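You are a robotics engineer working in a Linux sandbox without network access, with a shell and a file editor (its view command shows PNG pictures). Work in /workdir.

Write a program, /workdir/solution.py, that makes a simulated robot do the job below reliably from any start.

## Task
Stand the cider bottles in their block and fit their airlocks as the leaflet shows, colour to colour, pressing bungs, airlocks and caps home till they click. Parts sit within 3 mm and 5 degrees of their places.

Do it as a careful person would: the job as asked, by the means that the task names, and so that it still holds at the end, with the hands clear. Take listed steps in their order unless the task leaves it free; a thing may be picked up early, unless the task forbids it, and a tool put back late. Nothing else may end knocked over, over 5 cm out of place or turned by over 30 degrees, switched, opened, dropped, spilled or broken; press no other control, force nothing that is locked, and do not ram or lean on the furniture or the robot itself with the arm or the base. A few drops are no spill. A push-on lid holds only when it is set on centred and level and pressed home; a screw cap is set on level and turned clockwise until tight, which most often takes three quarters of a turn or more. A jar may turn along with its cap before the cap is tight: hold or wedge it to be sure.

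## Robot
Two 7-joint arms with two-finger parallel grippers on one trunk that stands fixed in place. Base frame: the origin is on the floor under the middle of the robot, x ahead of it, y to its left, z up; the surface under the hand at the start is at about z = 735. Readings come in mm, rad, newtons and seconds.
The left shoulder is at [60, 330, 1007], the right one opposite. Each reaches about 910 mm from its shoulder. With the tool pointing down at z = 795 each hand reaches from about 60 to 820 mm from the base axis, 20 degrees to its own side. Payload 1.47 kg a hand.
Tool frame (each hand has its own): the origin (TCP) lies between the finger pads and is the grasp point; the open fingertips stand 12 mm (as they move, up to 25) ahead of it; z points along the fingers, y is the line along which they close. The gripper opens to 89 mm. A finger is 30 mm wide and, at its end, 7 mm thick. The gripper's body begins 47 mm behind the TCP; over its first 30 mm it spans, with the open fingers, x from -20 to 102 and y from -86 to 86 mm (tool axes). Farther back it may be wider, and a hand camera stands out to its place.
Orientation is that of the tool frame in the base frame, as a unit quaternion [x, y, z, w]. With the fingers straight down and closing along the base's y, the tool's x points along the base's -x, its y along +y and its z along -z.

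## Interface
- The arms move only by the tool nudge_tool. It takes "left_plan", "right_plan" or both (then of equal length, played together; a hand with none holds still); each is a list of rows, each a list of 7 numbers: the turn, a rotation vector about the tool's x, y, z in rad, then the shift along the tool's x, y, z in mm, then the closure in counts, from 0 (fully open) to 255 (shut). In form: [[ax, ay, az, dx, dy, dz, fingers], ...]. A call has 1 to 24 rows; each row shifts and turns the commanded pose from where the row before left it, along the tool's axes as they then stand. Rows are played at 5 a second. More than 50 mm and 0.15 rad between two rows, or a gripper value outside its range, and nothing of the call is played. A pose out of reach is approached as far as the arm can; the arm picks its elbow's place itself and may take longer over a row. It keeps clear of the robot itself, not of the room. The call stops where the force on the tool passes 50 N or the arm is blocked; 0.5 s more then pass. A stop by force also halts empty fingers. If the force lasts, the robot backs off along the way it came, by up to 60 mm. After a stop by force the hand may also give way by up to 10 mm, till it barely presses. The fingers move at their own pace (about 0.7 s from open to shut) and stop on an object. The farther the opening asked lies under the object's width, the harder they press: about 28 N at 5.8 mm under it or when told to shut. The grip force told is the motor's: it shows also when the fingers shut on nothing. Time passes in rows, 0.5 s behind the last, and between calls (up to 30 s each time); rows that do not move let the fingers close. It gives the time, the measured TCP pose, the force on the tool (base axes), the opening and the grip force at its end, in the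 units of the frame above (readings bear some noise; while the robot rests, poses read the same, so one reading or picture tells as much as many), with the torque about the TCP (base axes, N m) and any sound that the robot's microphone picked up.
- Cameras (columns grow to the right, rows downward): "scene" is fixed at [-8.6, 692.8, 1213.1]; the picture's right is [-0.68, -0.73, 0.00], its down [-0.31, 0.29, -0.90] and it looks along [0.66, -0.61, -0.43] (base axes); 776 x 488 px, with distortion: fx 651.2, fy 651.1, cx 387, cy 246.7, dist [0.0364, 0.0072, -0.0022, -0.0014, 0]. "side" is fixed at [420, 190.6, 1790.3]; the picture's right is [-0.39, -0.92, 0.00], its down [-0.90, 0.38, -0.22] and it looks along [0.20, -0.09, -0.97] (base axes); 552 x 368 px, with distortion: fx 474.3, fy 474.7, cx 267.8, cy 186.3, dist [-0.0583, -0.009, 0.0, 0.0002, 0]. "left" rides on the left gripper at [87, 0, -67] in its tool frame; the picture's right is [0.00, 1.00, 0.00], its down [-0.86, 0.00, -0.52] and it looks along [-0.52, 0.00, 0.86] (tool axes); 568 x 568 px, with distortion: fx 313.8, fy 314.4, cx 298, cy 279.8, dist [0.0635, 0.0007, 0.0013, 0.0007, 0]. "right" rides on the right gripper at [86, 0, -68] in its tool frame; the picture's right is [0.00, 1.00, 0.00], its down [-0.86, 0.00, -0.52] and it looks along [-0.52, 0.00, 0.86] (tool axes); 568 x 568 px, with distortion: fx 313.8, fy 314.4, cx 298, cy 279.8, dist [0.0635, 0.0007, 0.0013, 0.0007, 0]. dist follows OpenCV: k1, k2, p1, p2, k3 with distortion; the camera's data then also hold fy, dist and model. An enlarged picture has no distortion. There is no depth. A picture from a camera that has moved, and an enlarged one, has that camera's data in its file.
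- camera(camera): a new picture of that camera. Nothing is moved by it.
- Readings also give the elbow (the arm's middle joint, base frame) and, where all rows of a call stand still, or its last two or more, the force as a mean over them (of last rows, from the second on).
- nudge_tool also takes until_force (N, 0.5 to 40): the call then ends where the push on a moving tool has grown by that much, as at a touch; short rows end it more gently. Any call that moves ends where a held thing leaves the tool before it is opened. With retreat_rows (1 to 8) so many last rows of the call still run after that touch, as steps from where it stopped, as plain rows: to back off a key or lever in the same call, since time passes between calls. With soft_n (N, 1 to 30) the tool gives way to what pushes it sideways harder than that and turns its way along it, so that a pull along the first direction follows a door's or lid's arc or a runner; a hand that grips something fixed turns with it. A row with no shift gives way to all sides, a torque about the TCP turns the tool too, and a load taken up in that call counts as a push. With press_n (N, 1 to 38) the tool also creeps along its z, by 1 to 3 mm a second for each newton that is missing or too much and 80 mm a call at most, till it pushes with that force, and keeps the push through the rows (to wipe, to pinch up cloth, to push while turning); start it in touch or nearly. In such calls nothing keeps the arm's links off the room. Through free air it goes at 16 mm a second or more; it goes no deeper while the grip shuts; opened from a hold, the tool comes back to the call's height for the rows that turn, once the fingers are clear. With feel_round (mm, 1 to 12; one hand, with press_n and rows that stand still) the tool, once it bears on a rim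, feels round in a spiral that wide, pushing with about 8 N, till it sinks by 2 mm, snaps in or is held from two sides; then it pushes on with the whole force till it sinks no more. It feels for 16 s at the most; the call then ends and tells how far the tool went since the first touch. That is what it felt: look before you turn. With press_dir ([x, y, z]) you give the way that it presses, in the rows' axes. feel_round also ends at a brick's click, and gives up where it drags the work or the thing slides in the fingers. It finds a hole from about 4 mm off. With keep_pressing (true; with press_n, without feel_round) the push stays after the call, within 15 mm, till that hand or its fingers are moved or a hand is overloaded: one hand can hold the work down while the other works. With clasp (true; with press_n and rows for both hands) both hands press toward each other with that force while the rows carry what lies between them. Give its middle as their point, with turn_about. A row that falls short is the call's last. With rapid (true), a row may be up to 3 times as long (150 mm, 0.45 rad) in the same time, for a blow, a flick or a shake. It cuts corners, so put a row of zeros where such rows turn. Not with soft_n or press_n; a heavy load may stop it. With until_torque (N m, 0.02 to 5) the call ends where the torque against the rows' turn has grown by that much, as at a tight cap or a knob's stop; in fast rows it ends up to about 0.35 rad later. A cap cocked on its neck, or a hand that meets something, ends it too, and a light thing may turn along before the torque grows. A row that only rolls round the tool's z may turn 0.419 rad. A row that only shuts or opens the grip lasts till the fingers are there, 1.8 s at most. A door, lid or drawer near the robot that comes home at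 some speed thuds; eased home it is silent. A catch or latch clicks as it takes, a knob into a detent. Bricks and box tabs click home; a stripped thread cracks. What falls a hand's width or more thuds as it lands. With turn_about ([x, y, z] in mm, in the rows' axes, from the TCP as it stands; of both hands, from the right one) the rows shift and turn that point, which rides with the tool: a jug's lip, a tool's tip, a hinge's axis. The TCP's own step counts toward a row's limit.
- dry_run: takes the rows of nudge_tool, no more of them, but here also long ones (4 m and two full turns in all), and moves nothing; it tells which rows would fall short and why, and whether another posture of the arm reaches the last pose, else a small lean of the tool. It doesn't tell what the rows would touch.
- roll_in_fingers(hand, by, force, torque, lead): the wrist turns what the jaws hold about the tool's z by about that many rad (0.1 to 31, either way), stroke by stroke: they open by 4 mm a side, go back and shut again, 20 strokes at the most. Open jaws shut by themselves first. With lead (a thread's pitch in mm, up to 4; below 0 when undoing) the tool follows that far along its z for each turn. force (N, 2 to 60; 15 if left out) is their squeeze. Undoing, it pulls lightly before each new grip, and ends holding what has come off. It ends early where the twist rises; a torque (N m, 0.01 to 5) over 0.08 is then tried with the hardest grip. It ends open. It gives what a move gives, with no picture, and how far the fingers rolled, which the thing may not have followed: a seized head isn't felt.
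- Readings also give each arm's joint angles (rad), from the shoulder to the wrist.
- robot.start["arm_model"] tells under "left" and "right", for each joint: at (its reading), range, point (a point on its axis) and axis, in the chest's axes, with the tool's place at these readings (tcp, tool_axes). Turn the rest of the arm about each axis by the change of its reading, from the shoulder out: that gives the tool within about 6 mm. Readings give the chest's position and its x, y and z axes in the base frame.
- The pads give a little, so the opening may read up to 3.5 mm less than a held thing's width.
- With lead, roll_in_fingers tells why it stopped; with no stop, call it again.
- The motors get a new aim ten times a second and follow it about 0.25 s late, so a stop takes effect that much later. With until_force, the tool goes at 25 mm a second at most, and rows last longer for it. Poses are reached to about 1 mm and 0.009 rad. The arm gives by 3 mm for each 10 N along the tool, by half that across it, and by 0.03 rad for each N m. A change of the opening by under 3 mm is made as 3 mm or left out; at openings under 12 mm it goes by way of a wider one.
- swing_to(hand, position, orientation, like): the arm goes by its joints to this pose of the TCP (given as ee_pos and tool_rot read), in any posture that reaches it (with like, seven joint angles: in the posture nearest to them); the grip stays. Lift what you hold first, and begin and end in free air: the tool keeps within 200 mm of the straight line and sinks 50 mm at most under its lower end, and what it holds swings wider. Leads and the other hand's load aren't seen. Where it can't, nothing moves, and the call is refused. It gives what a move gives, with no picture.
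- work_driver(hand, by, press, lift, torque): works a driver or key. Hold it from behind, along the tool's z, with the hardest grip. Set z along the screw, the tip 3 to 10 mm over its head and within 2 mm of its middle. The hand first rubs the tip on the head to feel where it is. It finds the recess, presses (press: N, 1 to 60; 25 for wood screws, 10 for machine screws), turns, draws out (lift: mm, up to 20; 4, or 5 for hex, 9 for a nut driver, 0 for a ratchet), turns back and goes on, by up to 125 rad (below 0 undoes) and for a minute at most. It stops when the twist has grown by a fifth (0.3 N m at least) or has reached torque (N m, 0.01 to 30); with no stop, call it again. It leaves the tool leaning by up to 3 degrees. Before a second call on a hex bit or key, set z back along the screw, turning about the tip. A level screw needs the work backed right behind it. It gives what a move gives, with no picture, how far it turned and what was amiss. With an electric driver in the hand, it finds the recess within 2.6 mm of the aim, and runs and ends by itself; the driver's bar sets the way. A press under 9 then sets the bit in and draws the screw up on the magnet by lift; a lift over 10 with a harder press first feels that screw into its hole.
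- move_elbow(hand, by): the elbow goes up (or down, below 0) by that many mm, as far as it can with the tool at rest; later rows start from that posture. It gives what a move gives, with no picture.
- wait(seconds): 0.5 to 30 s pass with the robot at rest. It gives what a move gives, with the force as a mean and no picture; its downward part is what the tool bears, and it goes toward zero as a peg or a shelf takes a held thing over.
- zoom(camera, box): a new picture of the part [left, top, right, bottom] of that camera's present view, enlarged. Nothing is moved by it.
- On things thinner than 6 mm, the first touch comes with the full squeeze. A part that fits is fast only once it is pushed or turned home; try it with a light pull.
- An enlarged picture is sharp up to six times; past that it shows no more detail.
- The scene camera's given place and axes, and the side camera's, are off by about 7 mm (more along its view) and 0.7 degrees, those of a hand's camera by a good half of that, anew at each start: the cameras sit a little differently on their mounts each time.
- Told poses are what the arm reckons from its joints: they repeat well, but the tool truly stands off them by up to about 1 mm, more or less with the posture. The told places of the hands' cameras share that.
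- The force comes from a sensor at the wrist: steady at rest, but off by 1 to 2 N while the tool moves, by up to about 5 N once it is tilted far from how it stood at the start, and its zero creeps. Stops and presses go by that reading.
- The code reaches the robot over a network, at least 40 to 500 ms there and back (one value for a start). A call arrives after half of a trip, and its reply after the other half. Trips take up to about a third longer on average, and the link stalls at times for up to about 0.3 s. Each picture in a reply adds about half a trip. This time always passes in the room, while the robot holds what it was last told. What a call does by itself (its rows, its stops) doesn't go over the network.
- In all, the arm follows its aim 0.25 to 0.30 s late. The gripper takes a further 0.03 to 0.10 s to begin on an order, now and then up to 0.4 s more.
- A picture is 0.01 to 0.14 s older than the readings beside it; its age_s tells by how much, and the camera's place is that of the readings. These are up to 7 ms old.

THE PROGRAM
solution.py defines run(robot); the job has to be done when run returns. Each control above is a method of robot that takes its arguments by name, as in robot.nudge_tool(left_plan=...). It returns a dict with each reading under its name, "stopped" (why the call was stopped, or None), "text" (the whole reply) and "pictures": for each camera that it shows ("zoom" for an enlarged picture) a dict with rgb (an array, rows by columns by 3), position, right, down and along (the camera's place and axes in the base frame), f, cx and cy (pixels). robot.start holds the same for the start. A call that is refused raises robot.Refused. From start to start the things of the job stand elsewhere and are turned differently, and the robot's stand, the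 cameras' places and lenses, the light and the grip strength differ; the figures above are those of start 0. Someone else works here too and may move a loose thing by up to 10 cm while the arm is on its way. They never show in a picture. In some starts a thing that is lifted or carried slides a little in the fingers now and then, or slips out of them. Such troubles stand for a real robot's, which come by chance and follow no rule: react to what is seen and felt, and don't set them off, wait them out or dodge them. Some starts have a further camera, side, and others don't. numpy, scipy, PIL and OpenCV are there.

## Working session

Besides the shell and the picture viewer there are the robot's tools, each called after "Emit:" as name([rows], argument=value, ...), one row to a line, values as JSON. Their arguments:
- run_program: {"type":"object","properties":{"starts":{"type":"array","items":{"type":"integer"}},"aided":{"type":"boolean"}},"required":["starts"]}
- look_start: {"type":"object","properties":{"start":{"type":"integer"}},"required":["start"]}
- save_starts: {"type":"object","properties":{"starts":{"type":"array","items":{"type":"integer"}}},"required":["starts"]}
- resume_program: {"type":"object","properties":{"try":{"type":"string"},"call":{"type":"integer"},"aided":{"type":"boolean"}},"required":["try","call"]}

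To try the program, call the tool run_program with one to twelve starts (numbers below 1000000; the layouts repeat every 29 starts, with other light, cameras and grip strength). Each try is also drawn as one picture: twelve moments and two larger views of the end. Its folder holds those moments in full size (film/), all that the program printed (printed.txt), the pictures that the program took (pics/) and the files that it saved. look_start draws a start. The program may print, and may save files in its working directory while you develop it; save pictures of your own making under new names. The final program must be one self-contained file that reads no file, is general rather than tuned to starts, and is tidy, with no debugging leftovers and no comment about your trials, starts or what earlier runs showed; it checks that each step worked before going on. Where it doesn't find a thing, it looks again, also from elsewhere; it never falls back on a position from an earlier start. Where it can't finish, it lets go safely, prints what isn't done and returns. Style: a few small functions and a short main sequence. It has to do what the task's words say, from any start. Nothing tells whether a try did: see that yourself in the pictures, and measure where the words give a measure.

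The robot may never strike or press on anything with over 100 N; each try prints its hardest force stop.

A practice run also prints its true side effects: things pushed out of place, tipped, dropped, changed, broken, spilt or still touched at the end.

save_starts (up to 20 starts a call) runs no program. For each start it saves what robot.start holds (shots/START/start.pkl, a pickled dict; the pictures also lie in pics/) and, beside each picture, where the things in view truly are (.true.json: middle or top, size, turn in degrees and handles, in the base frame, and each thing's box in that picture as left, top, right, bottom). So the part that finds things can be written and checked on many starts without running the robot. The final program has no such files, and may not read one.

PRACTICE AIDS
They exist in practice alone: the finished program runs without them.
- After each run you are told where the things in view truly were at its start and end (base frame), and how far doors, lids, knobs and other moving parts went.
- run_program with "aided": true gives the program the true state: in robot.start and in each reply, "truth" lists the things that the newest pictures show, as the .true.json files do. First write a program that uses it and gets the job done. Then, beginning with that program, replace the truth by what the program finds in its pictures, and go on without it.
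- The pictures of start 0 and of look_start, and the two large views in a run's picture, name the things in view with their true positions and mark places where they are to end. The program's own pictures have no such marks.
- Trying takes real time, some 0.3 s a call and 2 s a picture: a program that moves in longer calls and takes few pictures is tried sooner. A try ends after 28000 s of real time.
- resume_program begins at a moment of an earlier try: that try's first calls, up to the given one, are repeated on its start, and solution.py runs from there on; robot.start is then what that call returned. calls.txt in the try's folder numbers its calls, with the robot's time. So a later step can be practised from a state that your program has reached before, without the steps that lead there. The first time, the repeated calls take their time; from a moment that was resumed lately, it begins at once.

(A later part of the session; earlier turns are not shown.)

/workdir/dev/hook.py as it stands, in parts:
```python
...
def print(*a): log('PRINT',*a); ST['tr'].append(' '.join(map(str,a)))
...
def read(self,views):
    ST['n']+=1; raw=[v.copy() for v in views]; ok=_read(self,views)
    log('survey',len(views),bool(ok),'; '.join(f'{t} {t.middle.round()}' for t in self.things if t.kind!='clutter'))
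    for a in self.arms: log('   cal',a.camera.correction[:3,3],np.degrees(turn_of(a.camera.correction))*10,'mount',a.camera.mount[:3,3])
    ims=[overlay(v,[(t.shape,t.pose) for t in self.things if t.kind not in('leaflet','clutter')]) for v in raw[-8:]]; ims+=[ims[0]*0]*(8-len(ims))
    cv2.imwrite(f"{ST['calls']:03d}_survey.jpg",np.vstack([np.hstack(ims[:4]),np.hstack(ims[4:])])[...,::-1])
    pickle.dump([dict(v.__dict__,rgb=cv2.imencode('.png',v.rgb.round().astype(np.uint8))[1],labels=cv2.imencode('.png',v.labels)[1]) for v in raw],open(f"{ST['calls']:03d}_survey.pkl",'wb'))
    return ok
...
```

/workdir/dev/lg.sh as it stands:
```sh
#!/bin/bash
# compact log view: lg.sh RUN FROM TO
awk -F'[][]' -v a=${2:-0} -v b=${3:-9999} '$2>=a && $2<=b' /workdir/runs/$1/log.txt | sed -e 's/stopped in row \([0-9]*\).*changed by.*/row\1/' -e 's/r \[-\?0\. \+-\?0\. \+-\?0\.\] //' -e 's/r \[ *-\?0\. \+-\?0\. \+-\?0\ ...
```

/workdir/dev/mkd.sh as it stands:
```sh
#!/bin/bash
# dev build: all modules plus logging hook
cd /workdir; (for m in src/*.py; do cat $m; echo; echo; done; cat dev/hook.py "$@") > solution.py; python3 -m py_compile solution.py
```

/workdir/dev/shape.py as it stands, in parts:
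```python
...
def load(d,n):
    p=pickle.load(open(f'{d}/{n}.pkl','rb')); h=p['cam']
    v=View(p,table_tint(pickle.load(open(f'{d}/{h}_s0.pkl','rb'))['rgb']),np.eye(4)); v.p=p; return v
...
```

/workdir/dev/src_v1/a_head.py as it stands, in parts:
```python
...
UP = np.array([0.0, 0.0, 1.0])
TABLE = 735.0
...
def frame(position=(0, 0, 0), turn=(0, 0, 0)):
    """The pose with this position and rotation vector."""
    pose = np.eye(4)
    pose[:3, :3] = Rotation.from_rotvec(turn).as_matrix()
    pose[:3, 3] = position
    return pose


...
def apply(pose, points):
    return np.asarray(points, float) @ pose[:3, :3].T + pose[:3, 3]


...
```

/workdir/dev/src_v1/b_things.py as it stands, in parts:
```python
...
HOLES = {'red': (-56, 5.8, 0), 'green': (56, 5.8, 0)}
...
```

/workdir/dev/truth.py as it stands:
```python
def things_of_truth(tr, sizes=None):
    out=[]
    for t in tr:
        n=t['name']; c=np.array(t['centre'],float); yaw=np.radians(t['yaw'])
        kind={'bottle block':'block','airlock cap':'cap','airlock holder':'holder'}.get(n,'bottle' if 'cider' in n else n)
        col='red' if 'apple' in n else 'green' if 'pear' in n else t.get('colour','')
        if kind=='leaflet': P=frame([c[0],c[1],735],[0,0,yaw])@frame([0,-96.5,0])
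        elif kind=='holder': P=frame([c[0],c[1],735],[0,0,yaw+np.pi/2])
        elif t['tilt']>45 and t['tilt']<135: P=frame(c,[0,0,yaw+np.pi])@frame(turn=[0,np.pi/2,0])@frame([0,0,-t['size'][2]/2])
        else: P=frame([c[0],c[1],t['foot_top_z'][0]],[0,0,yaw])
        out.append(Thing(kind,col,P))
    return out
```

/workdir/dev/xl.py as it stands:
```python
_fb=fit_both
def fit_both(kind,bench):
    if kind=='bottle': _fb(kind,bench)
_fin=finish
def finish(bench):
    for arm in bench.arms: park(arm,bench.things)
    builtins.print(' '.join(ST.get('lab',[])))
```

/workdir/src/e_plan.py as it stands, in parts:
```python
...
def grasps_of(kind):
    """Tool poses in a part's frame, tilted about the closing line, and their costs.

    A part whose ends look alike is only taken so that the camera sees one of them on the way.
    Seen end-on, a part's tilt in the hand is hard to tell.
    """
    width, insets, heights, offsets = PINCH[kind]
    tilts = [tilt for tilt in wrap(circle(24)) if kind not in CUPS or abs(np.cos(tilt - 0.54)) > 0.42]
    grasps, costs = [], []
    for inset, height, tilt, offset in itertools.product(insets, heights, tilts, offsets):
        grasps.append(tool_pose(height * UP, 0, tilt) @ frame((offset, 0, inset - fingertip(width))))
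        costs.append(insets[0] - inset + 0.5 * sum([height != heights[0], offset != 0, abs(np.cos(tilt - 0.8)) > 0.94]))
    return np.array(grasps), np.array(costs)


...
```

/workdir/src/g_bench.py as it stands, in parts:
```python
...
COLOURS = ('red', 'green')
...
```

Emit:
run_program(starts=[0,13,18,26], aided=true)

```text
start 0: the program ran to its end; ended at 358 s after 231 calls; force stops 0; side effects: none; picture: runs/027_start0/film.png
truly, at the start (base frame, mm): bottle block middle [672.0, 91.0, 758.0], turned -96.0 degrees; apple cider bottle middle [538.0, 117.0, 810.0], turned 38.0 degrees; float middle [484.0, 390.0, 752.0], turned -71.0 degrees; pear cider bottle middle [812.0, -89.0, 810.0], turned 100.0 degrees; float middle [558.0, 3.0, 752.0], turned -53.0 degrees; bung middle [686.0, 261.0, 750.0], turned -115.0 degrees; airlock middle [600.0, 303.0, 753.0], turned 157.0 degrees; airlock cap middle [792.0, 45.0, 741.0], turned 23.0 degrees; bung middle [550.0, -242.0, 750.0], turned -7.0 degrees; airlock middle [580.0, -121.0, 753.0], turned 58.0 degrees; airlock cap middle [449.0, -62.0, 741.0], turned 128.0 degrees
truly, at the end (base frame, mm): bottle block middle [672.0, 91.0, 758.0], turned -96.0 degrees; apple cider bottle middle [684.0, 146.0, 822.0], turned -96.0 degrees; float middle [484.0, 390.0, 752.0], turned -71.0 degrees; pear cider bottle middle [673.0, 33.0, 822.0], turned -96.0 degrees; float middle [558.0, 3.0, 752.0], turned -53.0 degrees; bung middle [686.0, 261.0, 750.0], turned -115.0 degrees; airlock middle [600.0, 303.0, 753.0], turned 157.0 degrees; airlock cap middle [420.0, 40.0, 741.0], turned 113.0 degrees; bung middle [550.0, -242.0, 750.0], turned -7.0 degrees; airlock middle [580.0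, -121.0, 753.0], turned 58.0 degrees; airlock cap middle [449.0, -62.0, 741.0], turned 128.0 degrees
r15.5/16.0 r0.5/0.0 g-178.7/123.0 g-179.2/-117.0 g3.4/3.0 g0.1/0.0
calls 231

start 13: the program ran to its end; ended at 258 s after 175 calls; force stops 0; side effects: none; picture: runs/027_start13/film.png
truly, at the start (base frame, mm): bottle block middle [525.0, 154.0, 758.0], turned 84.0 degrees; apple cider bottle middle [798.0, 164.0, 810.0], turned 17.0 degrees; float middle [408.0, 261.0, 752.0], turned -163.0 degrees; pear cider bottle middle [522.0, -154.0, 810.0], turned 89.0 degrees; float middle [765.0, 67.0, 752.0], turned 23.0 degrees; bung middle [502.0, 448.0, 750.0], turned 2.0 degrees; airlock middle [680.0, 138.0, 753.0], turned -144.0 degrees; airlock cap middle [659.0, 253.0, 741.0], turned 17.0 degrees; bung middle [557.0, -8.0, 750.0], turned -172.0 degrees; airlock middle [757.0, -179.0, 778.0], turned 41.0 degrees; airlock cap middle [690.0, 33.0, 741.0], turned 123.0 degrees; airlock holder middle [694.0, 390.0, 748.0], turned -90.0 degrees
truly, at the end (base frame, mm): bottle block middle [525.0, 154.0, 758.0], turned 84.0 degrees; apple cider bottle middle [514.0, 98.0, 822.0], turned 85.0 degrees; float middle [408.0, 261.0, 752.0], turned -163.0 degrees; pear cider bottle middle [524.0, 209.0, 822.0], turned 84.0 degrees; float middle [765.0, 67.0, 752.0], turned 23.0 degrees; bung middle [502.0, 448.0, 750.0], turned 2.0 degrees; airlock middle [680.0, 138.0, 753.0], turned -144.0 degrees; airlock cap middle [659.0, 253.0, 741.0], turned 17.0 degrees; bung middle [557.0, -8.0, 750.0], turned -172.0 degrees; airlock middle [757.0, -179.0, 778.0], turned 41.0 degrees; airlock cap middle [690.0, 33.0, 741.0], turned 123.0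 degrees
r149.7/82.0 r-50.1/-51.0 r-1.3/-1.0 g-94.7/-94.0 g-4.4/-4.0 g-0.1/0.0
calls 175

start 18: the program ran to its end; ended at 391 s after 184 calls; force stops 0; side effects: none; picture: runs/027_start18/film.png
truly, at the start (base frame, mm): bottle block middle [725.0, 95.0, 758.0], turned 5.0 degrees; apple cider bottle middle [834.0, -85.0, 810.0], turned 75.0 degrees; float middle [520.0, 113.0, 752.0], turned 101.0 degrees; pear cider bottle middle [650.0, -33.0, 810.0], turned -144.0 degrees; float middle [573.0, -329.0, 752.0], turned 37.0 degrees; bung middle [708.0, 213.0, 750.0], turned 150.0 degrees; airlock middle [443.0, 128.0, 753.0], turned 123.0 degrees; airlock cap middle [564.0, 351.0, 741.0], turned -69.0 degrees; bung middle [791.0, -234.0, 750.0], turned -164.0 degrees; airlock middle [680.0, -218.0, 753.0], turned 150.0 degrees; airlock cap middle [591.0, -179.0, 741.0], turned 69.0 degrees; airlock holder middle [694.0, -310.0, 748.0], turned -90.0 degrees; airlock holder middle [694.0, 290.0, 748.0], turned -90.0 degrees
truly, at the end (base frame, mm): bottle block middle [725.0, 95.0, 758.0], turned 5.0 degrees; apple cider bottle middle [670.0, 96.0, 822.0], turned 3.0 degrees; float middle [520.0, 113.0, 752.0], turned 101.0 degrees; pear cider bottle middle [779.0, 107.0, 822.0], turned 6.0 degrees; float middle [573.0, -329.0, 752.0], turned 37.0 degrees; bung middle [708.0, 213.0, 750.0], turned 150.0 degrees; airlock middle [443.0, 128.0, 753.0], turned 123.0 degrees; airlock cap middle [564.0, 351.0, 741.0], turned -69.0 degrees; bung middle [791.0, -234.0, 750.0], turned -164.0 degrees; airlock middle [680.0, -218.0, 753.0], turned 150.0 degrees; airlock cap middle [591.0, -179.0, 741.0], turned 69.0 degrees
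r-10.0/-8.0 r1.2/1.0 g-164.1/-147.0 g-46.0/-46.0 g0.5/-1.0
calls 184

start 26: the program ran to its end; ended at 381 s after 241 calls; force stops 0; side effects: none; picture: runs/027_start26/film.png
truly, at the start (base frame, mm): bottle block middle [593.0, -41.0, 758.0], turned 80.0 degrees; apple cider bottle middle [620.0, 464.0, 810.0], turned -155.0 degrees; float middle [375.0, 274.0, 752.0], turned 30.0 degrees; pear cider bottle middle [851.0, -242.0, 810.0], turned -9.0 degrees; float middle [688.0, 115.0, 752.0], turned 70.0 degrees; bung middle [619.0, 280.0, 750.0], turned 25.0 degrees; airlock middle [774.0, 262.0, 753.0], turned -161.0 degrees; airlock cap middle [706.0, 457.0, 741.0], turned 134.0 degrees; bung middle [393.0, -227.0, 750.0], turned 123.0 degrees; airlock middle [520.0, -342.0, 753.0], turned -66.0 degrees; airlock cap middle [473.0, -49.0, 741.0], turned 13.0 degrees; airlock holder middle [644.0, 340.0, 748.0], turned -90.0 degrees
truly, at the end (base frame, mm): bottle block middle [593.0, -41.0, 758.0], turned 80.0 degrees; apple cider bottle middle [577.0, -94.0, 822.0], turned 79.0 degrees; float middle [375.0, 274.0, 752.0], turned 30.0 degrees; pear cider bottle middle [597.0, 16.0, 822.0], turned 79.0 degrees; float middle [688.0, 115.0, 752.0], turned 70.0 degrees; bung middle [619.0, 280.0, 750.0], turned 25.0 degrees; airlock middle [774.0, 262.0, 753.0], turned -161.0 degrees; airlock cap middle [706.0, 457.0, 741.0], turned 134.0 degrees; bung middle [393.0, -227.0, 750.0], turned 123.0 degrees; airlock middle [520.0, -342.0, 753.0], turned -66.0 degrees; airlock cap middle [473.0, -49.0, 741.0], turned 13.0 degrees
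r-135.3/-66.0 r67.1/68.0 r0.7/1.0 g-31.3/-30.0 g1.1/1.0
calls 241 Trouble: the block is not where it was expected.
```

```bash
cd /workdir; dev/lg.sh 027_start26 | grep -v cal | cut -c1-200 | head -90
```

```text
[32] survey 8 False block [593. -42. 758.]; leaflet [850. 38. 868.]; red bottle [619. 463. 810.]; green bottle [ 852. -242. 810.]; holder [ 645. -261. 748.]; holder [642.
[51] survey 16 True block [592. -42. 758.]; leaflet [852. 38. 868.]; red bottle [619. 464. 810.]; green bottle [ 852. -243. 810.]; holder [642. 339. 748.]; holder [ 644. 
[51] == pick red bottle [619.4 463.8 810.1] left cost 1.5 phi -30 
[56] loc red bottle d [0.4 0.5 0.1] sh0.66 n1 w36.9 err[-0.2 0.3 0.2] tilt0/0
[59] loc red bottle d [ 0.6 0.4 -0.2] sh0.57 n1 w36.9 err[0.4 0.7 0. ] tilt0/0
[62] grip red bottle d [-0.1 -0.5 -0. ] r [ 0.2 -0.2 0.1] sh0.53 n5 w26.7 err[-0.7 0.2 -0.7] tilt0/0
[66] loc block d [-0.2 0.8 -1.3] r [ 0. 0. -0.2] sh0.62 n1 w26.7 err[-0.7 0.2 -1.1] tilt0/0
[69] grip red bottle d [ 0.7 0. -0. ] r [-0.3 0.2 -0.2] sh0.53 n5 w26.7 err[ 0.6 -0.4 0.6] tilt0/1
[70] lined red bottle F [-0.4 -0.1 -4.8]
[71] l uf4 F [ 0.2 -0.4 -2.5] w 26.7 z 900.6 row17
[71] inserted False red bottle rel seat [0.3 1. 1.7] w 26.7 t 268
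[71] let_go red bottle at [577.1 -93.9 747.4] tilt 0.2
[76] loc red bottle d [-0.2 1.4 1. ] sh0.67 n1 w37.5 err[ 0.6 0.4 -0.2] tilt0/0
[76] == pick green bottle [ 852.3 -243. 810.1] right cost 3.7 phi 60 
[82] loc green bottle d [-1.1 1.2 -0.6] sh0.50 n1 w36.9 err[ 0.2 0.2 -0.5] tilt0/0
[85] loc green bottle d [ 0.1 -0.6 0.2] sh0.46 n1 w36.9 err[ 0.3 -0.4 -0.3] tilt0/0
[88] grip green bottle d [-0.4 -0.2 -0.4] r [ 0.3 1.1 -0.5] sh0.51 n5 w30.9 err[ 0.6 -0.4 -0. ] tilt1/0
[97] loc block d [-8.7 0.6 -0. ] sh0.26 n9 w27.3 err[-9.4 0.8 -1.2] tilt0/0
[97] PRINT Trouble: the block is not where it was expected.
[102] grip green bottle d [3.6 0.1 1.7] r [-0.1 0.9 0.2] sh0.45 n5 w27.3 err[ 0.3 -0.8 0.1] tilt1/1
[103] lined green bottle F [ 0.5 0.4 -4.4]
[104] r uf4 F [ 0.5 1. -3.7] w 27.3 z 884.7 row6
[104] let_go green bottle at [380.6 -98.8 735.3] tilt 0.3
[133] survey 8 True block [593. -42. 758.]; red bottle [577. -95. 823.]; leaflet [850. 38. 868.]; green bottle [ 380. -100. 810.]; holder [642. 339. 748.]; holder [ 645. 
[133] == pick green bottle [ 380.2 -100. 810.1] right cost 0.5 phi -0 
[138] loc green bottle d [ 0.7 1.7 -0.9] sh0.49 n1 w36.9 err[-0.1 0.8 -0.8] tilt0/0
[141] loc green bottle d [ 0.3 -0.4 0.2] sh0.49 n1 w36.9 err[ 0.1 0.3 -0.7] tilt0/0
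[144] grip green bottle d [-0. 0.8 -0.8] r [ 0.1 -0.3 0. ] sh0.56 n5 w27.3 err[ 0. 1. -0.5] tilt0/0
[147] loc block d [ 1.8 0.8 -0.2] r [ 0. 0. -0.1] sh0.66 n1 w27.3 err[ 1.6 0.1 -0. ] tilt0/0
[150] grip green bottle d [ 0.4 -0.8 -0.1] r [0.1 0.1 0.1] sh0.52 n5 w27.3 err[ 1.7 0.1 -0.6] tilt0/0
[151] lined green bottle F [-0.2 0.7 -4.4]
[152] r uf4 F [-0.4 1.1 -2.4] w 27.3 z 901.6 row17
[152] inserted False green bottle rel seat [-0.2 0.2 0.1] w 27.3 t 465
[152] let_go green bottle at [598.1 15.5 746.9] tilt 0.2
[157] loc green bottle d [-0.4 0.3 0.3] sh0.48 n1 w37.2 err[1. 0.6 0.2] tilt0/0
[162] loc red bottle d [-2.3 1.3 -1.9] sh0.42 n1 w37.2 err[-0.9 0.7 -0.8] tilt0/0
[162] == label red bottle -135.3 true -66.0
[162] == twist right cost 0.5 phi -0 by -135.3
[168] loc red bottle d [ 2. -0.9 0.3] sh0.42 n1 w37.2 err[ 1.2 -0.1 -0.4] tilt0/0
[171] loc red bottle d [-0.2 -0.2 0. ] sh0.39 n9 w37.2 err[ 0.9 -0.3 -0.4] tilt0/0
[182] let_go red bottle at [577.1 -95.3 746.6] tilt 0.3
[190] loc red bottle d [-1.9 1.3 -0.5] sh0.41 n1 w37.2 err[-1. 1. -1.] tilt0/0
[190] == label red bottle 67.1 true 68.0
[190] == twist right cost 0.5 phi -0 by 67.1
[196] loc red bottle d [ 0.6 -0.8 0.9] sh0.42 n1 w37.2 err[-0.3 0.2 -0.1] tilt0/0
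[199] loc red bottle d [-0.5 -1.3 0.7] sh0.45 n1 w37.2 err[-0.8 -1.2 0.6] tilt0/0
[205] let_go red bottle at [575.6 -95.1 748.3] tilt 0.2
[213] loc red bottle d [ 0.3 1.7 -1.6] sh0.42 n1 w36.9 err[-1.5 0.6 -1. ] tilt0/0
[213] == label red bottle 0.7 true 1.0
[217] loc green bottle d [-2. 0.1 -1.4] sh0.45 n1 w36.9 err[-1. 0.6 -1.2] tilt0/0
[217] == label green bottle -31.3 true -30.0
[217] == twist right cost 0.5 phi -0 by -31.3
[223] loc green bottle d [ 1.7 -0. 1.5] sh0.49 n1 w36.9 err[0.7 0.6 0.2] tilt0/0
[226] loc green bottle d [-0.3 0.1 -0.4] sh0.47 n1 w36.9 err[ 0.4 0.7 -0.1] tilt0/0
[230] let_go green bottle at [599. 16.3 746.9] tilt 0.1
[239] loc green bottle d [-1.2 0.4 -1. ] sh0.43 n1 w37.5 err[-0.8 0.1 -1.1] tilt0/0
[239] == label green bottle 1.1 true 1.0
[241] cpu 81 wall 608
```

```bash
cd /workdir; ls runs/027_start26/*.jpg | head -40 | xargs -n1 basename | tr '\n' ' '; python3 -c "
import cv2,numpy as np
a=[cv2.resize(cv2.imread('runs/027_start26/'+n),(500,500)) for n in ('097_loc_block.jpg','162_loc_bottle.jpg','190_loc_bottle.jpg','213_loc_bottle.jpg')]
cv2.imwrite('m.png',np.hstack(a))"
```

```text
032_survey.jpg 051_survey.jpg 056_loc_bottle.jpg 059_loc_bottle.jpg 062_grip_bottle.jpg 066_loc_block.jpg 069_grip_bottle.jpg 076_loc_bottle.jpg 082_loc_bottle.jpg 085_loc_bottle.jpg 088_grip_bottle.jpg 097_loc_block.jpg 102_grip_bottle.jpg 133_survey.jpg 138_loc_bottle.jpg 141_loc_bottle.jpg 144_grip_bottle.jpg 147_loc_block.jpg 150_grip_bottle.jpg 157_loc_bottle.jpg 162_loc_bottle.jpg 168_loc_bottle.jpg 171_loc_bottle.jpg 190_loc_bottle.jpg 196_loc_bottle.jpg 199_loc_bottle.jpg 213_loc_bottle.jpg 217_loc_bottle.jpg 223_loc_bottle.jpg 226_loc_bottle.jpg 239_loc_bottle.jpg 
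```

View /workdir/m.png

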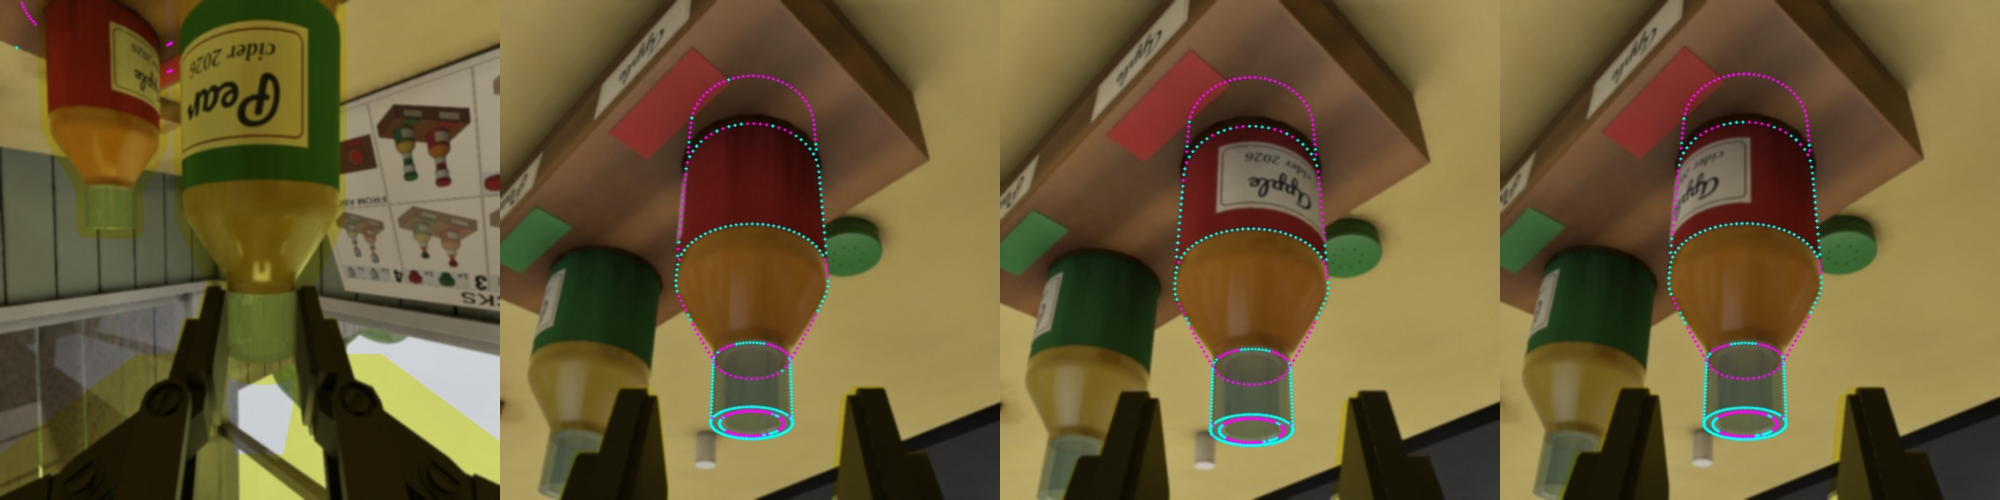

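```bash
cd /workdir; for f in runs/02[1-7]_start*/log.txt; do awk -v f=$f '/== pick/{p=($0~/bottle/)?$0:""} /loc block/&&p!=""{match(p,/phi -?[0-9]+/); ph=substr(p,RSTART+4,RLENGTH-4); match($0,/sh[0-9.]+/); sh=substr($0,RSTART,RLENGTH); match($0,/err\[[^]]*\]/); print ph, sh, substr($0,RSTART,RLENGTH), f}' $f; done | sed 's/runs.//;s/.log.txt//' | sort -n | awk '$1>=30 || $1<=-45'
```

```text
30 sh0.57 err[-0.2  1.7 -0.9] 024_start15
30 sh0.57 err[-0.2  2.  -0.9] 021_start15
30 sh0.59 err[ 0.8 -2.1  0.4] 021_start21
30 sh0.59 err[-1.1  1.8 -0.1] 024_start5
30 sh0.60 err[0.  0.5 0.1] 021_start18
30 sh0.60 err[0.6 0.3 0.2] 027_start18
30 sh0.61 err[ 0.3  0.2 -0.4] 024_start26
30 sh0.67 err[ 0.6 -0.4 -0.3] 021_start20
30 sh0.71 err[ 0.8 -0.6  0.2] 024_start0
30 sh0.73 err[ 0.3 -0.2 -1.5] 027_start0
30 sh0.73 err[-0.6 -0.5 -1.3] 024_start23
30 sh0.74 err[ 1.1 -0.2 -1. ] 024_start0
45 sh0.63 err[ 0.9  0.5 -0.3] 024_start24
45 sh0.68 err[-1.2 -0.4 -0.6] 021_start20
45 sh0.72 err[-0.7  1.  -0.7] 024_start11
45 sh0.74 err[ 1.1  0.3 -0.1] 021_start18
45 sh0.76 err[-0.7 -1.7 -0.2] 021_start15
45 sh0.76 err[1.  0.2 0. ] 027_start18
60 sh0.26 err[-9.4  0.8 -1.2] 027_start26
```

```bash
cd /workdir; python3 - <<'P'
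def sub(f,a,b):
    s=open(f).read(); assert s.count(a)==1,(f,a,s.count(a)); open(f,'w').write(s.replace(a,b))
sub('src/e_plan.py','''    Seen end-on, a part's tilt in the hand is hard to tell.
''','''    Seen end-on, a part's tilt in the hand is hard to tell. A bottle hides its hole from a camera that is low.
''')
sub('src/e_plan.py','''        costs.append(insets[0] - inset + 0.5 * sum([height != heights[0], offset != 0, abs(np.cos(tilt - 0.8)) > 0.94]))
''','''        flaws = [height != heights[0], offset != 0, abs(np.cos(tilt - 0.8)) > 0.94, kind == 'bottle' and tilt < -0.9]
        costs.append(insets[0] - inset + np.dot(flaws, (0.5, 0.5, 0.5, 2.5)))
''')
P
dev/mkd.sh dev/xl.py
```

```text
(no output)
```

Emit:
run_program(starts=[1161,1162,1163,1166,1172,1175,1177,1181,1183,1185,1186,1188], aided=true)

```text
start 1161: the program ran to its end; ended at 373 s after 200 calls; force stops 0; side effects: none; picture: runs/028_start1161/film.png
truly, at the start (base frame, mm): bottle block middle [714.0, 157.0, 758.0], turned -94.0 degrees; apple cider bottle middle [595.0, 261.0, 810.0], turned -131.0 degrees; float middle [466.0, 231.0, 752.0], turned -108.0 degrees; pear cider bottle middle [821.0, -21.0, 810.0], turned -79.0 degrees; float middle [484.0, 147.0, 752.0], turned 8.0 degrees; bung middle [533.0, 378.0, 750.0], turned 53.0 degrees; airlock middle [624.0, 579.0, 753.0], turned 8.0 degrees; airlock cap middle [821.0, 485.0, 741.0], turned 0.0 degrees; bung middle [593.0, 70.0, 750.0], turned 22.0 degrees; airlock middle [581.0, 136.0, 753.0], turned -27.0 degrees; airlock cap middle [503.0, -54.0, 741.0], turned 16.0 degrees; airlock holder middle [694.0, -160.0, 748.0], turned -90.0 degrees
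truly, at the end (base frame, mm): bottle block middle [714.0, 157.0, 758.0], turned -94.0 degrees; apple cider bottle middle [722.0, 214.0, 822.0], turned -96.0 degrees; float middle [466.0, 231.0, 752.0], turned -108.0 degrees; pear cider bottle middle [716.0, 99.0, 822.0], turned -94.0 degrees; float middle [484.0, 147.0, 752.0], turned 8.0 degrees; bung middle [533.0, 378.0, 750.0], turned 53.0 degrees; airlock middle [624.0, 579.0, 753.0], turned 8.0 degrees; airlock cap middle [821.0, 485.0, 741.0], turned 0.0 degrees; bung middle [593.0, 70.0, 750.0], turned 22.0 degrees; airlock middle [581.0, 136.0, 753.0], turned -27.0 degrees; airlock cap middle [503.0, -54.0, 741.0], turned 16.0 degrees
r165.9/-158.0 r39.7/39.0 r1.5/2.0 g-29.5/-30.0 g-4.3/-4.0 g0.3/0.0
calls 200

start 1162: the program ran to its end; ended at 319 s after 172 calls; force stops 0; side effects: none; picture: runs/028_start1162/film.png
truly, at the start (base frame, mm): bottle block middle [675.0, 71.0, 758.0], turned 12.0 degrees; apple cider bottle middle [646.0, 233.0, 810.0], turned 62.0 degrees; float middle [496.0, 231.0, 752.0], turned -71.0 degrees; pear cider bottle middle [516.0, -133.0, 810.0], turned 3.0 degrees; float middle [740.0, -187.0, 752.0], turned 35.0 degrees; bung middle [411.0, 108.0, 750.0], turned 1.0 degrees; airlock middle [434.0, 302.0, 753.0], turned -106.0 degrees; airlock cap middle [660.0, 495.0, 741.0], turned -118.0 degrees; bung middle [512.0, -224.0, 750.0], turned -126.0 degrees; airlock middle [510.0, 95.0, 753.0], turned 86.0 degrees; airlock cap middle [847.0, -301.0, 741.0], turned 64.0 degrees; airlock holder middle [644.0, -210.0, 748.0], turned -90.0 degrees; airlock holder middle [644.0, 390.0, 748.0], turned -90.0 degrees
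truly, at the end (base frame, mm): bottle block middle [675.0, 71.0, 758.0], turned 12.0 degrees; apple cider bottle middle [619.0, 65.0, 822.0], turned 12.0 degrees; float middle [496.0, 231.0, 752.0], turned -71.0 degrees; pear cider bottle middle [729.0, 87.0, 822.0], turned 12.0 degrees; float middle [740.0, -187.0, 752.0], turned 35.0 degrees; bung middle [411.0, 108.0, 750.0], turned 1.0 degrees; airlock middle [434.0, 302.0, 753.0], turned -106.0 degrees; airlock cap middle [660.0, 495.0, 741.0], turned -118.0 degrees; bung middle [512.0, -224.0, 750.0], turned -126.0 degrees; airlock middle [510.0, 95.0, 753.0], turned 86.0 degrees; airlock cap middle [847.0, -301.0, 741.0], turned 64.0 degrees
r179.8/157.0 r-2.4/-2.0 r-0.1/0.0 g-35.5/-35.0 g1.0/0.0
calls 172

start 1163: the program ran to its end; ended at 276 s after 175 calls; force stops 0; side effects: none; picture: runs/028_start1163/film.png
truly, at the start (base frame, mm): bottle block middle [688.0, -126.0, 758.0], turned -2.0 degrees; apple cider bottle middle [646.0, 170.0, 810.0], turned -28.0 degrees; float middle [541.0, -78.0, 752.0], turned -86.0 degrees; pear cider bottle middle [661.0, 54.0, 810.0], turned 139.0 degrees; float middle [529.0, 109.0, 752.0], turned 50.0 degrees; bung middle [622.0, 302.0, 747.0], turned 109.0 degrees; airlock middle [554.0, 23.0, 753.0], turned 80.0 degrees; airlock cap middle [447.0, 41.0, 741.0], turned -126.0 degrees; bung middle [619.0, -231.0, 750.0], turned 178.0 degrees; airlock middle [493.0, -182.0, 753.0], turned 73.0 degrees; airlock cap middle [670.0, -404.0, 741.0], turned -64.0 degrees; airlock holder middle [558.0, 276.0, 748.0], turned -114.0 degrees; airlock holder middle [644.0, -310.0, 748.0], turned -90.0 degrees
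truly, at the end (base frame, mm): bottle block middle [688.0, -126.0, 758.0], turned -2.0 degrees; apple cider bottle middle [633.0, -119.0, 822.0], turned -3.0 degrees; float middle [541.0, -78.0, 752.0], turned -86.0 degrees; pear cider bottle middle [746.0, -122.0, 822.0], turned -2.0 degrees; float middle [529.0, 109.0, 752.0], turned 50.0 degrees; bung middle [622.0, 302.0, 747.0], turned 109.0 degrees; airlock middle [554.0, 23.0, 753.0], turned 80.0 degrees; airlock cap middle [447.0, 41.0, 741.0], turned -126.0 degrees; bung middle [619.0, -231.0, 750.0], turned 178.0 degrees; airlock middle [493.0, -182.0, 753.0], turned 73.0 degrees; airlock cap middle [670.0, -404.0, 741.0], turned -64.0 degrees
r57.1/57.0 r1.0/1.0 g-164.1/-140.0 g-24.9/-25.0 g-7.1/-7.0 g0.3/0.0
calls 175

start 1166: the program ran to its end; ended at 307 s after 188 calls; force stops 0; side effects: none; picture: runs/028_start1166/film.png
truly, at the start (base frame, mm): bottle block middle [681.0, 104.0, 758.0], turned 144.0 degrees; apple cider bottle middle [484.0, 39.0, 810.0], turned -128.0 degrees; float middle [505.0, 180.0, 752.0], turned -177.0 degrees; pear cider bottle middle [705.0, -92.0, 810.0], turned -50.0 degrees; float middle [539.0, -410.0, 752.0], turned 87.0 degrees; bung middle [737.0, 367.0, 750.0], turned 29.0 degrees; airlock middle [487.0, 353.0, 753.0], turned -111.0 degrees; airlock cap middle [586.0, -60.0, 741.0], turned 53.0 degrees; bung middle [404.0, -41.0, 750.0], turned 149.0 degrees; airlock middle [662.0, -195.0, 753.0], turned 162.0 degrees; airlock cap middle [368.0, -121.0, 741.0], turned -47.0 degrees; airlock holder middle [644.0, 290.0, 748.0], turned -90.0 degrees; airlock holder middle [644.0, -310.0, 748.0], turned -90.0 degrees
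truly, at the end (base frame, mm): bottle block middle [681.0, 104.0, 758.0], turned 144.0 degrees; apple cider bottle middle [723.0, 68.0, 822.0], turned 144.0 degrees; float middle [505.0, 180.0, 752.0], turned -177.0 degrees; pear cider bottle middle [633.0, 131.0, 822.0], turned 145.0 degrees; float middle [539.0, -410.0, 752.0], turned 87.0 degrees; bung middle [737.0, 367.0, 750.0], turned 29.0 degrees; airlock middle [487.0, 353.0, 753.0], turned -111.0 degrees; airlock cap middle [586.0, -60.0, 741.0], turned 53.0 degrees; bung middle [404.0, -41.0, 750.0], turned 149.0 degrees; airlock middle [662.0, -195.0, 753.0], turned 162.0 degrees; airlock cap middle [368.0, -121.0, 741.0], turned -47.0 degrees
r-87.3/-87.0 r-4.1/-4.0 r-0.1/0.0 g-61.1/-61.0 g-3.8/-5.0 g-0.5/-1.0
calls 188

start 1172: the program ran to its end; ended at 252 s after 156 calls; force stops 0; side effects: none; picture: runs/028_start1172/film.png
truly, at the start (base frame, mm): bottle block middle [413.0, -136.0, 758.0], turned -159.0 degrees; apple cider bottle middle [500.0, 13.0, 810.0], turned -160.0 degrees; float middle [666.0, 155.0, 752.0], turned 27.0 degrees; pear cider bottle middle [733.0, -253.0, 810.0], turned 16.0 degrees; float middle [714.0, -40.0, 752.0], turned 153.0 degrees; bung middle [592.0, 70.0, 750.0], turned 157.0 degrees; airlock middle [498.0, 152.0, 753.0], turned -176.0 degrees; airlock cap middle [592.0, -48.0, 741.0], turned -75.0 degrees; bung middle [588.0, -262.0, 750.0], turned -131.0 degrees; airlock middle [740.0, -158.0, 753.0], turned -82.0 degrees; airlock cap middle [799.0, -408.0, 741.0], turned -139.0 degrees; airlock holder middle [644.0, -360.0, 748.0], turned -90.0 degrees; airlock holder middle [644.0, 240.0, 748.0], turned -90.0 degrees
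truly, at the end (base frame, mm): bottle block middle [413.0, -136.0, 758.0], turned -159.0 degrees; apple cider bottle middle [469.0, -123.0, 822.0], turned -160.0 degrees; float middle [666.0, 155.0, 752.0], turned 27.0 degrees; pear cider bottle middle [362.0, -160.0, 822.0], turned -160.0 degrees; float middle [714.0, -40.0, 752.0], turned 153.0 degrees; bung middle [592.0, 70.0, 750.0], turned 157.0 degrees; airlock middle [498.0, 152.0, 753.0], turned -176.0 degrees; airlock cap middle [592.0, -48.0, 741.0], turned -75.0 degrees; bung middle [588.0, -262.0, 750.0], turned -131.0 degrees; airlock middle [740.0, -158.0, 753.0], turned -82.0 degrees; airlock cap middle [799.0, -408.0, 741.0], turned -139.0 degrees
r30.3/31.0 r1.0/1.0 g-85.6/-85.0 g-1.9/-1.0 g0.1/1.0
calls 156

start 1175: the program ran to its end; ended at 315 s after 191 calls; force stops 0; side effects: none; picture: runs/028_start1175/film.png
truly, at the start (base frame, mm): bottle block middle [704.0, 92.0, 758.0], turned 1.0 degrees; apple cider bottle middle [828.0, 309.0, 810.0], turned -92.0 degrees; float middle [659.0, 271.0, 752.0], turned 123.0 degrees; pear cider bottle middle [879.0, -210.0, 810.0], turned 172.0 degrees; float middle [755.0, 193.0, 752.0], turned 165.0 degrees; bung middle [517.0, 238.0, 750.0], turned 160.0 degrees; airlock middle [615.0, 348.0, 753.0], turned -92.0 degrees; airlock cap middle [511.0, -49.0, 741.0], turned -59.0 degrees; bung middle [702.0, -113.0, 750.0], turned 161.0 degrees; airlock middle [880.0, 209.0, 753.0], turned 94.0 degrees; airlock cap middle [602.0, -111.0, 741.0], turned 157.0 degrees
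truly, at the end (base frame, mm): bottle block middle [704.0, 92.0, 758.0], turned 1.0 degrees; apple cider bottle middle [648.0, 96.0, 822.0], turned 1.0 degrees; float middle [659.0, 271.0, 752.0], turned 123.0 degrees; pear cider bottle middle [759.0, 100.0, 822.0], turned 1.0 degrees; float middle [755.0, 193.0, 752.0], turned 165.0 degrees; bung middle [517.0, 238.0, 750.0], turned 160.0 degrees; airlock middle [615.0, 348.0, 753.0], turned -92.0 degrees; airlock cap middle [511.0, -49.0, 741.0], turned -59.0 degrees; bung middle [702.0, -113.0, 750.0], turned 161.0 degrees; airlock middle [880.0, 209.0, 753.0], turned 94.0 degrees; airlock cap middle [602.0, -111.0, 741.0], turned 157.0 degrees
r3.6/3.0 r-0.2/0.0 g-67.3/-66.0 g1.5/0.0
calls 191

start 1177: the program ran to its end; ended at 387 s after 215 calls; force stops 0; side effects: none; picture: runs/028_start1177/film.png
truly, at the start (base frame, mm): bottle block middle [658.0, 65.0, 758.0], turned 175.0 degrees; apple cider bottle middle [474.0, 83.0, 810.0], turned -50.0 degrees; float middle [431.0, 211.0, 752.0], turned 147.0 degrees; pear cider bottle middle [509.0, -193.0, 810.0], turned -69.0 degrees; float middle [771.0, -252.0, 752.0], turned 4.0 degrees; bung middle [774.0, 228.0, 750.0], turned -86.0 degrees; airlock middle [716.0, 207.0, 753.0], turned -104.0 degrees; airlock cap middle [630.0, 387.0, 741.0], turned 17.0 degrees; bung middle [643.0, -88.0, 750.0], turned -128.0 degrees; airlock middle [691.0, -188.0, 753.0], turned -37.0 degrees; airlock cap middle [580.0, -104.0, 741.0], turned 171.0 degrees; airlock holder middle [644.0, 290.0, 748.0], turned -90.0 degrees
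truly, at the end (base frame, mm): bottle block middle [658.0, 65.0, 758.0], turned 175.0 degrees; apple cider bottle middle [712.0, 55.0, 822.0], turned 175.0 degrees; float middle [431.0, 211.0, 752.0], turned 147.0 degrees; pear cider bottle middle [601.0, 65.0, 822.0], turned 175.0 degrees; float middle [771.0, -252.0, 752.0], turned 4.0 degrees; bung middle [774.0, 228.0, 750.0], turned -86.0 degrees; airlock middle [716.0, 207.0, 753.0], turned -104.0 degrees; airlock cap middle [630.0, 387.0, 741.0], turned 17.0 degrees; bung middle [643.0, -88.0, 750.0], turned -128.0 degrees; airlock middle [691.0, -188.0, 753.0], turned -37.0 degrees; airlock cap middle [580.0, -104.0, 741.0], turned 171.0 degrees
r91.1/90.0 r-2.2/-2.0 r-0.2/0.0 g179.0/-146.0 g37.3/38.0 g2.6/3.0 g-0.2/0.0
calls 215

start 1181: the program ran to its end; ended at 341 s after 229 calls; force stops 0; side effects: none; picture: runs/028_start1181/film.png
truly, at the start (base frame, mm): bottle block middle [648.0, 86.0, 758.0], turned -95.0 degrees; apple cider bottle middle [685.0, 283.0, 810.0], turned -74.0 degrees; float middle [552.0, 47.0, 752.0], turned 51.0 degrees; pear cider bottle middle [735.0, -107.0, 810.0], turned -51.0 degrees; float middle [660.0, -69.0, 752.0], turned -146.0 degrees; bung middle [746.0, 379.0, 750.0], turned 115.0 degrees; airlock middle [688.0, 458.0, 753.0], turned 9.0 degrees; airlock cap middle [577.0, 299.0, 741.0], turned -41.0 degrees; bung middle [766.0, 90.0, 750.0], turned -4.0 degrees; airlock middle [479.0, -2.0, 753.0], turned -70.0 degrees; airlock cap middle [486.0, 169.0, 741.0], turned -34.0 degrees; airlock holder middle [644.0, -210.0, 748.0], turned -90.0 degrees; airlock holder middle [644.0, 390.0, 748.0], turned -90.0 degrees
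truly, at the end (base frame, mm): bottle block middle [648.0, 85.0, 758.0], turned -95.0 degrees; apple cider bottle middle [657.0, 140.0, 822.0], turned -95.0 degrees; float middle [552.0, 47.0, 752.0], turned 51.0 degrees; pear cider bottle middle [650.0, 30.0, 822.0], turned -95.0 degrees; float middle [660.0, -69.0, 752.0], turned -146.0 degrees; bung middle [746.0, 379.0, 750.0], turned 115.0 degrees; airlock middle [688.0, 458.0, 753.0], turned 9.0 degrees; airlock cap middle [577.0, 299.0, 741.0], turned -41.0 degrees; bung middle [766.0, 90.0, 750.0], turned -4.0 degrees; airlock middle [479.0, -2.0, 753.0], turned -70.0 degrees; airlock cap middle [486.0, 169.0, 741.0], turned -34.0 degrees
r179.9/-156.0 r102.5/100.0 r3.9/3.0 r0.7/0.0 g179.9/-134.0 g86.9/86.0 g14.4/13.0 g0.3/0.0
calls 229

start 1183: the program ran to its end; ended at 315 s after 196 calls; force stops 0; side effects: none; picture: runs/028_start1183/film.png
truly, at the start (base frame, mm): bottle block middle [698.0, 79.0, 758.0], turned 176.0 degrees; apple cider bottle middle [491.0, 145.0, 810.0], turned 168.0 degrees; float middle [600.0, 225.0, 752.0], turned -165.0 degrees; pear cider bottle middle [749.0, -65.0, 810.0], turned -172.0 degrees; float middle [560.0, -107.0, 752.0], turned -79.0 degrees; bung middle [655.0, 292.0, 750.0], turned -9.0 degrees; airlock middle [732.0, 353.0, 753.0], turned 85.0 degrees; airlock cap middle [736.0, 201.0, 741.0], turned -164.0 degrees; bung middle [503.0, 66.0, 750.0], turned -152.0 degrees; airlock middle [641.0, -57.0, 753.0], turned -104.0 degrees; airlock cap middle [468.0, 3.0, 741.0], turned -24.0 degrees; airlock holder middle [694.0, -160.0, 748.0], turned -90.0 degrees
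truly, at the end (base frame, mm): bottle block middle [698.0, 79.0, 758.0], turned 176.0 degrees; apple cider bottle middle [752.0, 71.0, 822.0], turned 176.0 degrees; float middle [600.0, 225.0, 752.0], turned -165.0 degrees; pear cider bottle middle [640.0, 76.0, 822.0], turned 175.0 degrees; float middle [560.0, -107.0, 752.0], turned -79.0 degrees; bung middle [655.0, 292.0, 750.0], turned -9.0 degrees; airlock middle [732.0, 353.0, 753.0], turned 85.0 degrees; airlock cap middle [736.0, 201.0, 741.0], turned -164.0 degrees; bung middle [503.0, 66.0, 750.0], turned -152.0 degrees; airlock middle [641.0, -57.0, 753.0], turned -104.0 degrees; airlock cap middle [468.0, 3.0, 741.0], turned -24.0 degrees
r166.8/128.0 r56.8/56.0 r0.2/0.0 g-12.8/-12.0 g-5.8/-5.0 g0.0/1.0
calls 196

start 1185: the program ran to its end; ended at 319 s after 189 calls; force stops 0; side effects: none; picture: runs/028_start1185/film.png
truly, at the start (base frame, mm): bottle block middle [681.0, -136.0, 758.0], turned -179.0 degrees; apple cider bottle middle [411.0, 3.0, 810.0], turned 40.0 degrees; float middle [665.0, -39.0, 752.0], turned 173.0 degrees; pear cider bottle middle [464.0, -97.0, 810.0], turned 2.0 degrees; float middle [730.0, -29.0, 752.0], turned -18.0 degrees; bung middle [823.0, 40.0, 750.0], turned 153.0 degrees; airlock middle [710.0, 79.0, 753.0], turned -176.0 degrees; airlock cap middle [514.0, 169.0, 741.0], turned 84.0 degrees; bung middle [514.0, -447.0, 750.0], turned -165.0 degrees; airlock middle [501.0, -374.0, 753.0], turned 149.0 degrees; airlock cap middle [713.0, -259.0, 741.0], turned 12.0 degrees; airlock holder middle [644.0, -360.0, 748.0], turned -90.0 degrees
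truly, at the end (base frame, mm): bottle block middle [681.0, -136.0, 758.0], turned -179.0 degrees; apple cider bottle middle [738.0, -142.0, 822.0], turned 180.0 degrees; float middle [665.0, -39.0, 752.0], turned 173.0 degrees; pear cider bottle middle [626.0, -142.0, 822.0], turned -179.0 degrees; float middle [730.0, -29.0, 752.0], turned -18.0 degrees; bung middle [823.0, 40.0, 750.0], turned 153.0 degrees; airlock middle [710.0, 79.0, 753.0], turned -176.0 degrees; airlock cap middle [514.0, 169.0, 741.0], turned 84.0 degrees; bung middle [514.0, -447.0, 750.0], turned -165.0 degrees; airlock middle [501.0, -374.0, 753.0], turned 149.0 degrees; airlock cap middle [713.0, -259.0, 741.0], turned 12.0 degrees
r64.9/65.0 r0.4/1.0 g-179.8/149.0 g-106.3/-105.0 g-14.1/-13.0 g0.3/0.0
calls 189

start 1186: the program ran to its end; ended at 351 s after 222 calls; force stops 0; side effects: none; picture: runs/028_start1186/film.png
truly, at the start (base frame, mm): bottle block middle [593.0, -41.0, 758.0], turned 80.0 degrees; apple cider bottle middle [620.0, 464.0, 810.0], turned -155.0 degrees; float middle [375.0, 274.0, 752.0], turned 30.0 degrees; pear cider bottle middle [851.0, -242.0, 810.0], turned -9.0 degrees; float middle [688.0, 115.0, 752.0], turned 70.0 degrees; bung middle [620.0, 279.0, 750.0], turned 25.0 degrees; airlock middle [774.0, 261.0, 753.0], turned -161.0 degrees; airlock cap middle [706.0, 457.0, 741.0], turned 134.0 degrees; bung middle [393.0, -227.0, 750.0], turned 123.0 degrees; airlock middle [520.0, -342.0, 753.0], turned -66.0 degrees; airlock cap middle [473.0, -50.0, 741.0], turned 13.0 degrees; airlock holder middle [644.0, 340.0, 748.0], turned -90.0 degrees; airlock holder middle [644.0, -260.0, 748.0], turned -90.0 degrees
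truly, at the end (base frame, mm): bottle block middle [593.0, -41.0, 758.0], turned 80.0 degrees; apple cider bottle middle [576.0, -96.0, 822.0], turned 80.0 degrees; float middle [375.0, 274.0, 752.0], turned 30.0 degrees; pear cider bottle middle [598.0, 14.0, 822.0], turned 80.0 degrees; float middle [688.0, 115.0, 752.0], turned 70.0 degrees; bung middle [620.0, 279.0, 750.0], turned 25.0 degrees; airlock middle [774.0, 261.0, 753.0], turned -161.0 degrees; airlock cap middle [706.0, 457.0, 741.0], turned 134.0 degrees; bung middle [393.0, -227.0, 750.0], turned 123.0 degrees; airlock middle [520.0, -342.0, 753.0], turned -66.0 degrees; airlock cap middle [473.0, -50.0, 741.0], turned 13.0 degrees
r-133.6/-66.0 r67.3/68.0 r0.3/0.0 g137.8/137.0 g3.4/3.0 g-0.1/0.0
calls 222

start 1188: the program ran to its end; ended at 287 s after 189 calls; force stops 0; side effects: none; picture: runs/028_start1188/film.png
truly, at the start (base frame, mm): bottle block middle [675.0, -27.0, 758.0], turned -71.0 degrees; apple cider bottle middle [506.0, 71.0, 810.0], turned 127.0 degrees; float middle [502.0, -92.0, 752.0], turned -172.0 degrees; pear cider bottle middle [741.0, -211.0, 810.0], turned 113.0 degrees; float middle [605.0, -252.0, 752.0], turned -53.0 degrees; bung middle [629.0, 256.0, 759.0], turned -4.0 degrees; airlock middle [764.0, 337.0, 753.0], turned -57.0 degrees; airlock cap middle [575.0, 191.0, 741.0], turned -150.0 degrees; bung middle [429.0, -215.0, 750.0], turned 31.0 degrees; airlock middle [496.0, -324.0, 753.0], turned -94.0 degrees; airlock cap middle [840.0, -291.0, 741.0], turned -115.0 degrees; airlock holder middle [644.0, -310.0, 748.0], turned -90.0 degrees; airlock holder middle [567.0, 301.0, 748.0], turned -116.0 degrees
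truly, at the end (base frame, mm): bottle block middle [675.0, -27.0, 758.0], turned -71.0 degrees; apple cider bottle middle [661.0, 27.0, 822.0], turned -70.0 degrees; float middle [502.0, -92.0, 752.0], turned -172.0 degrees; pear cider bottle middle [700.0, -77.0, 822.0], turned -70.0 degrees; float middle [605.0, -252.0, 752.0], turned -53.0 degrees; bung middle [629.0, 256.0, 759.0], turned -4.0 degrees; airlock middle [764.0, 337.0, 753.0], turned -57.0 degrees; airlock cap middle [575.0, 191.0, 741.0], turned -150.0 degrees; bung middle [429.0, -215.0, 750.0], turned 31.0 degrees; airlock middle [496.0, -324.0, 753.0], turned -94.0 degrees; airlock cap middle [840.0, -291.0, 741.0], turned -115.0 degrees
r179.2/177.0 r6.0/5.0 r-0.0/-1.0 g179.7/161.0 g57.0/56.0 g0.2/-1.0
calls 189
```

```bash
cd /workdir; cat > dev/of1.py <<'E'
exec(open('/workdir/dev/w.py').read())
def holes(k):
    P=frame((*k['centre'][:2],TABLE),np.radians(k['yaw'])*UP); return [apply(P,HOLES[c])[:2] for c in COLOURS]
for pat,suf in (('02[14]','loc_cap'),('02[78]','loc_bottle')):
  D={}
  for d in sorted(glob.glob(f'/workdir/runs/{pat}_start*')):
    T={}
    fs=sorted(glob.glob(d+'/*.pkl'),key=lambda f:int(os.path.basename(f).split('_')[0]))
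    fs=[f for f in fs if 'survey' not in f]
    blk=None; last={}
    for f in fs[-14:]:
        tr=pickle.load(open(f,'rb'))['truth']
        for t in tr:
            if t['name']=='bottle block': blk=t
        if not blk: continue
        for t in tr:
            for i,h in enumerate(holes(blk)):
                if norm(np.array(t['centre'][:2])-h)<8 and t['name']!='bottle block': last[t['name'].split()[-1],i]=np.array(t['centre'][:2])-h
    for (n,i),o in last.items():
        D.setdefault(n,[]).append(norm(o))
        if n=='float' and ('airlock',i) in last: D.setdefault('fl-al',[]).append(norm(o-last['airlock',i]))
  for n,v in D.items(): v=np.sort(v); print(pat,n,len(v),'rms',np.sqrt(np.mean(v**2)).round(2),v[-12:].round(1))
E
OMP_NUM_THREADS=1 python3 dev/of1.py; ls start0 start0/pics; cat start0/pics/000_side.json | head -c 600
```

```text
02[14] bottle 48 rms 1.2 [1.5 1.6 1.6 1.6 1.7 1.7 1.7 1.7 1.8 1.9 1.9 2.1]
02[14] float 46 rms 1.97 [2.1 2.2 2.2 2.4 2.5 2.5 2.8 3.1 3.2 3.5 4.1 4.2]
02[14] fl-al 46 rms 1.62 [2.  2.  2.  2.  2.2 2.2 2.2 2.8 3.  3.  3.  3.2]
02[14] bung 48 rms 1.22 [1.6 1.6 1.6 1.6 1.7 1.7 1.7 1.7 1.8 1.9 1.9 2.1]
02[14] airlock 47 rms 1.23 [1.6 1.6 1.6 1.6 1.7 1.7 1.7 1.7 1.8 1.9 1.9 2.1]
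02[14] cap 45 rms 1.24 [1.6 1.6 1.6 1.6 1.7 1.7 1.7 1.7 1.8 1.9 1.9 2.1]
02[78] bottle 32 rms 1.57 [1.7 1.7 1.7 1.7 1.8 1.8 1.9 2.  2.1 2.2 2.3 2.3]
start0:
pics

start0/pics:
000_left.json
000_left.png
000_right.json
000_right.png
000_scene.json
000_scene.png
000_side.json
000_side.png
{"position": [420.0, 190.6, 1790.3], "right": [-0.3948, -0.9188, 0.0], "down": [-0.8957, 0.3849, -0.2225], "along": [0.2044, -0.0878, -0.9749], "f": 474.3, "cx": 267.8, "cy": 186.3, "fy": 474.7, "dist": [-0.0583, -0.009, 0.0, 0.0002, 0], "model": "radial", "age_s": 0.1}
```

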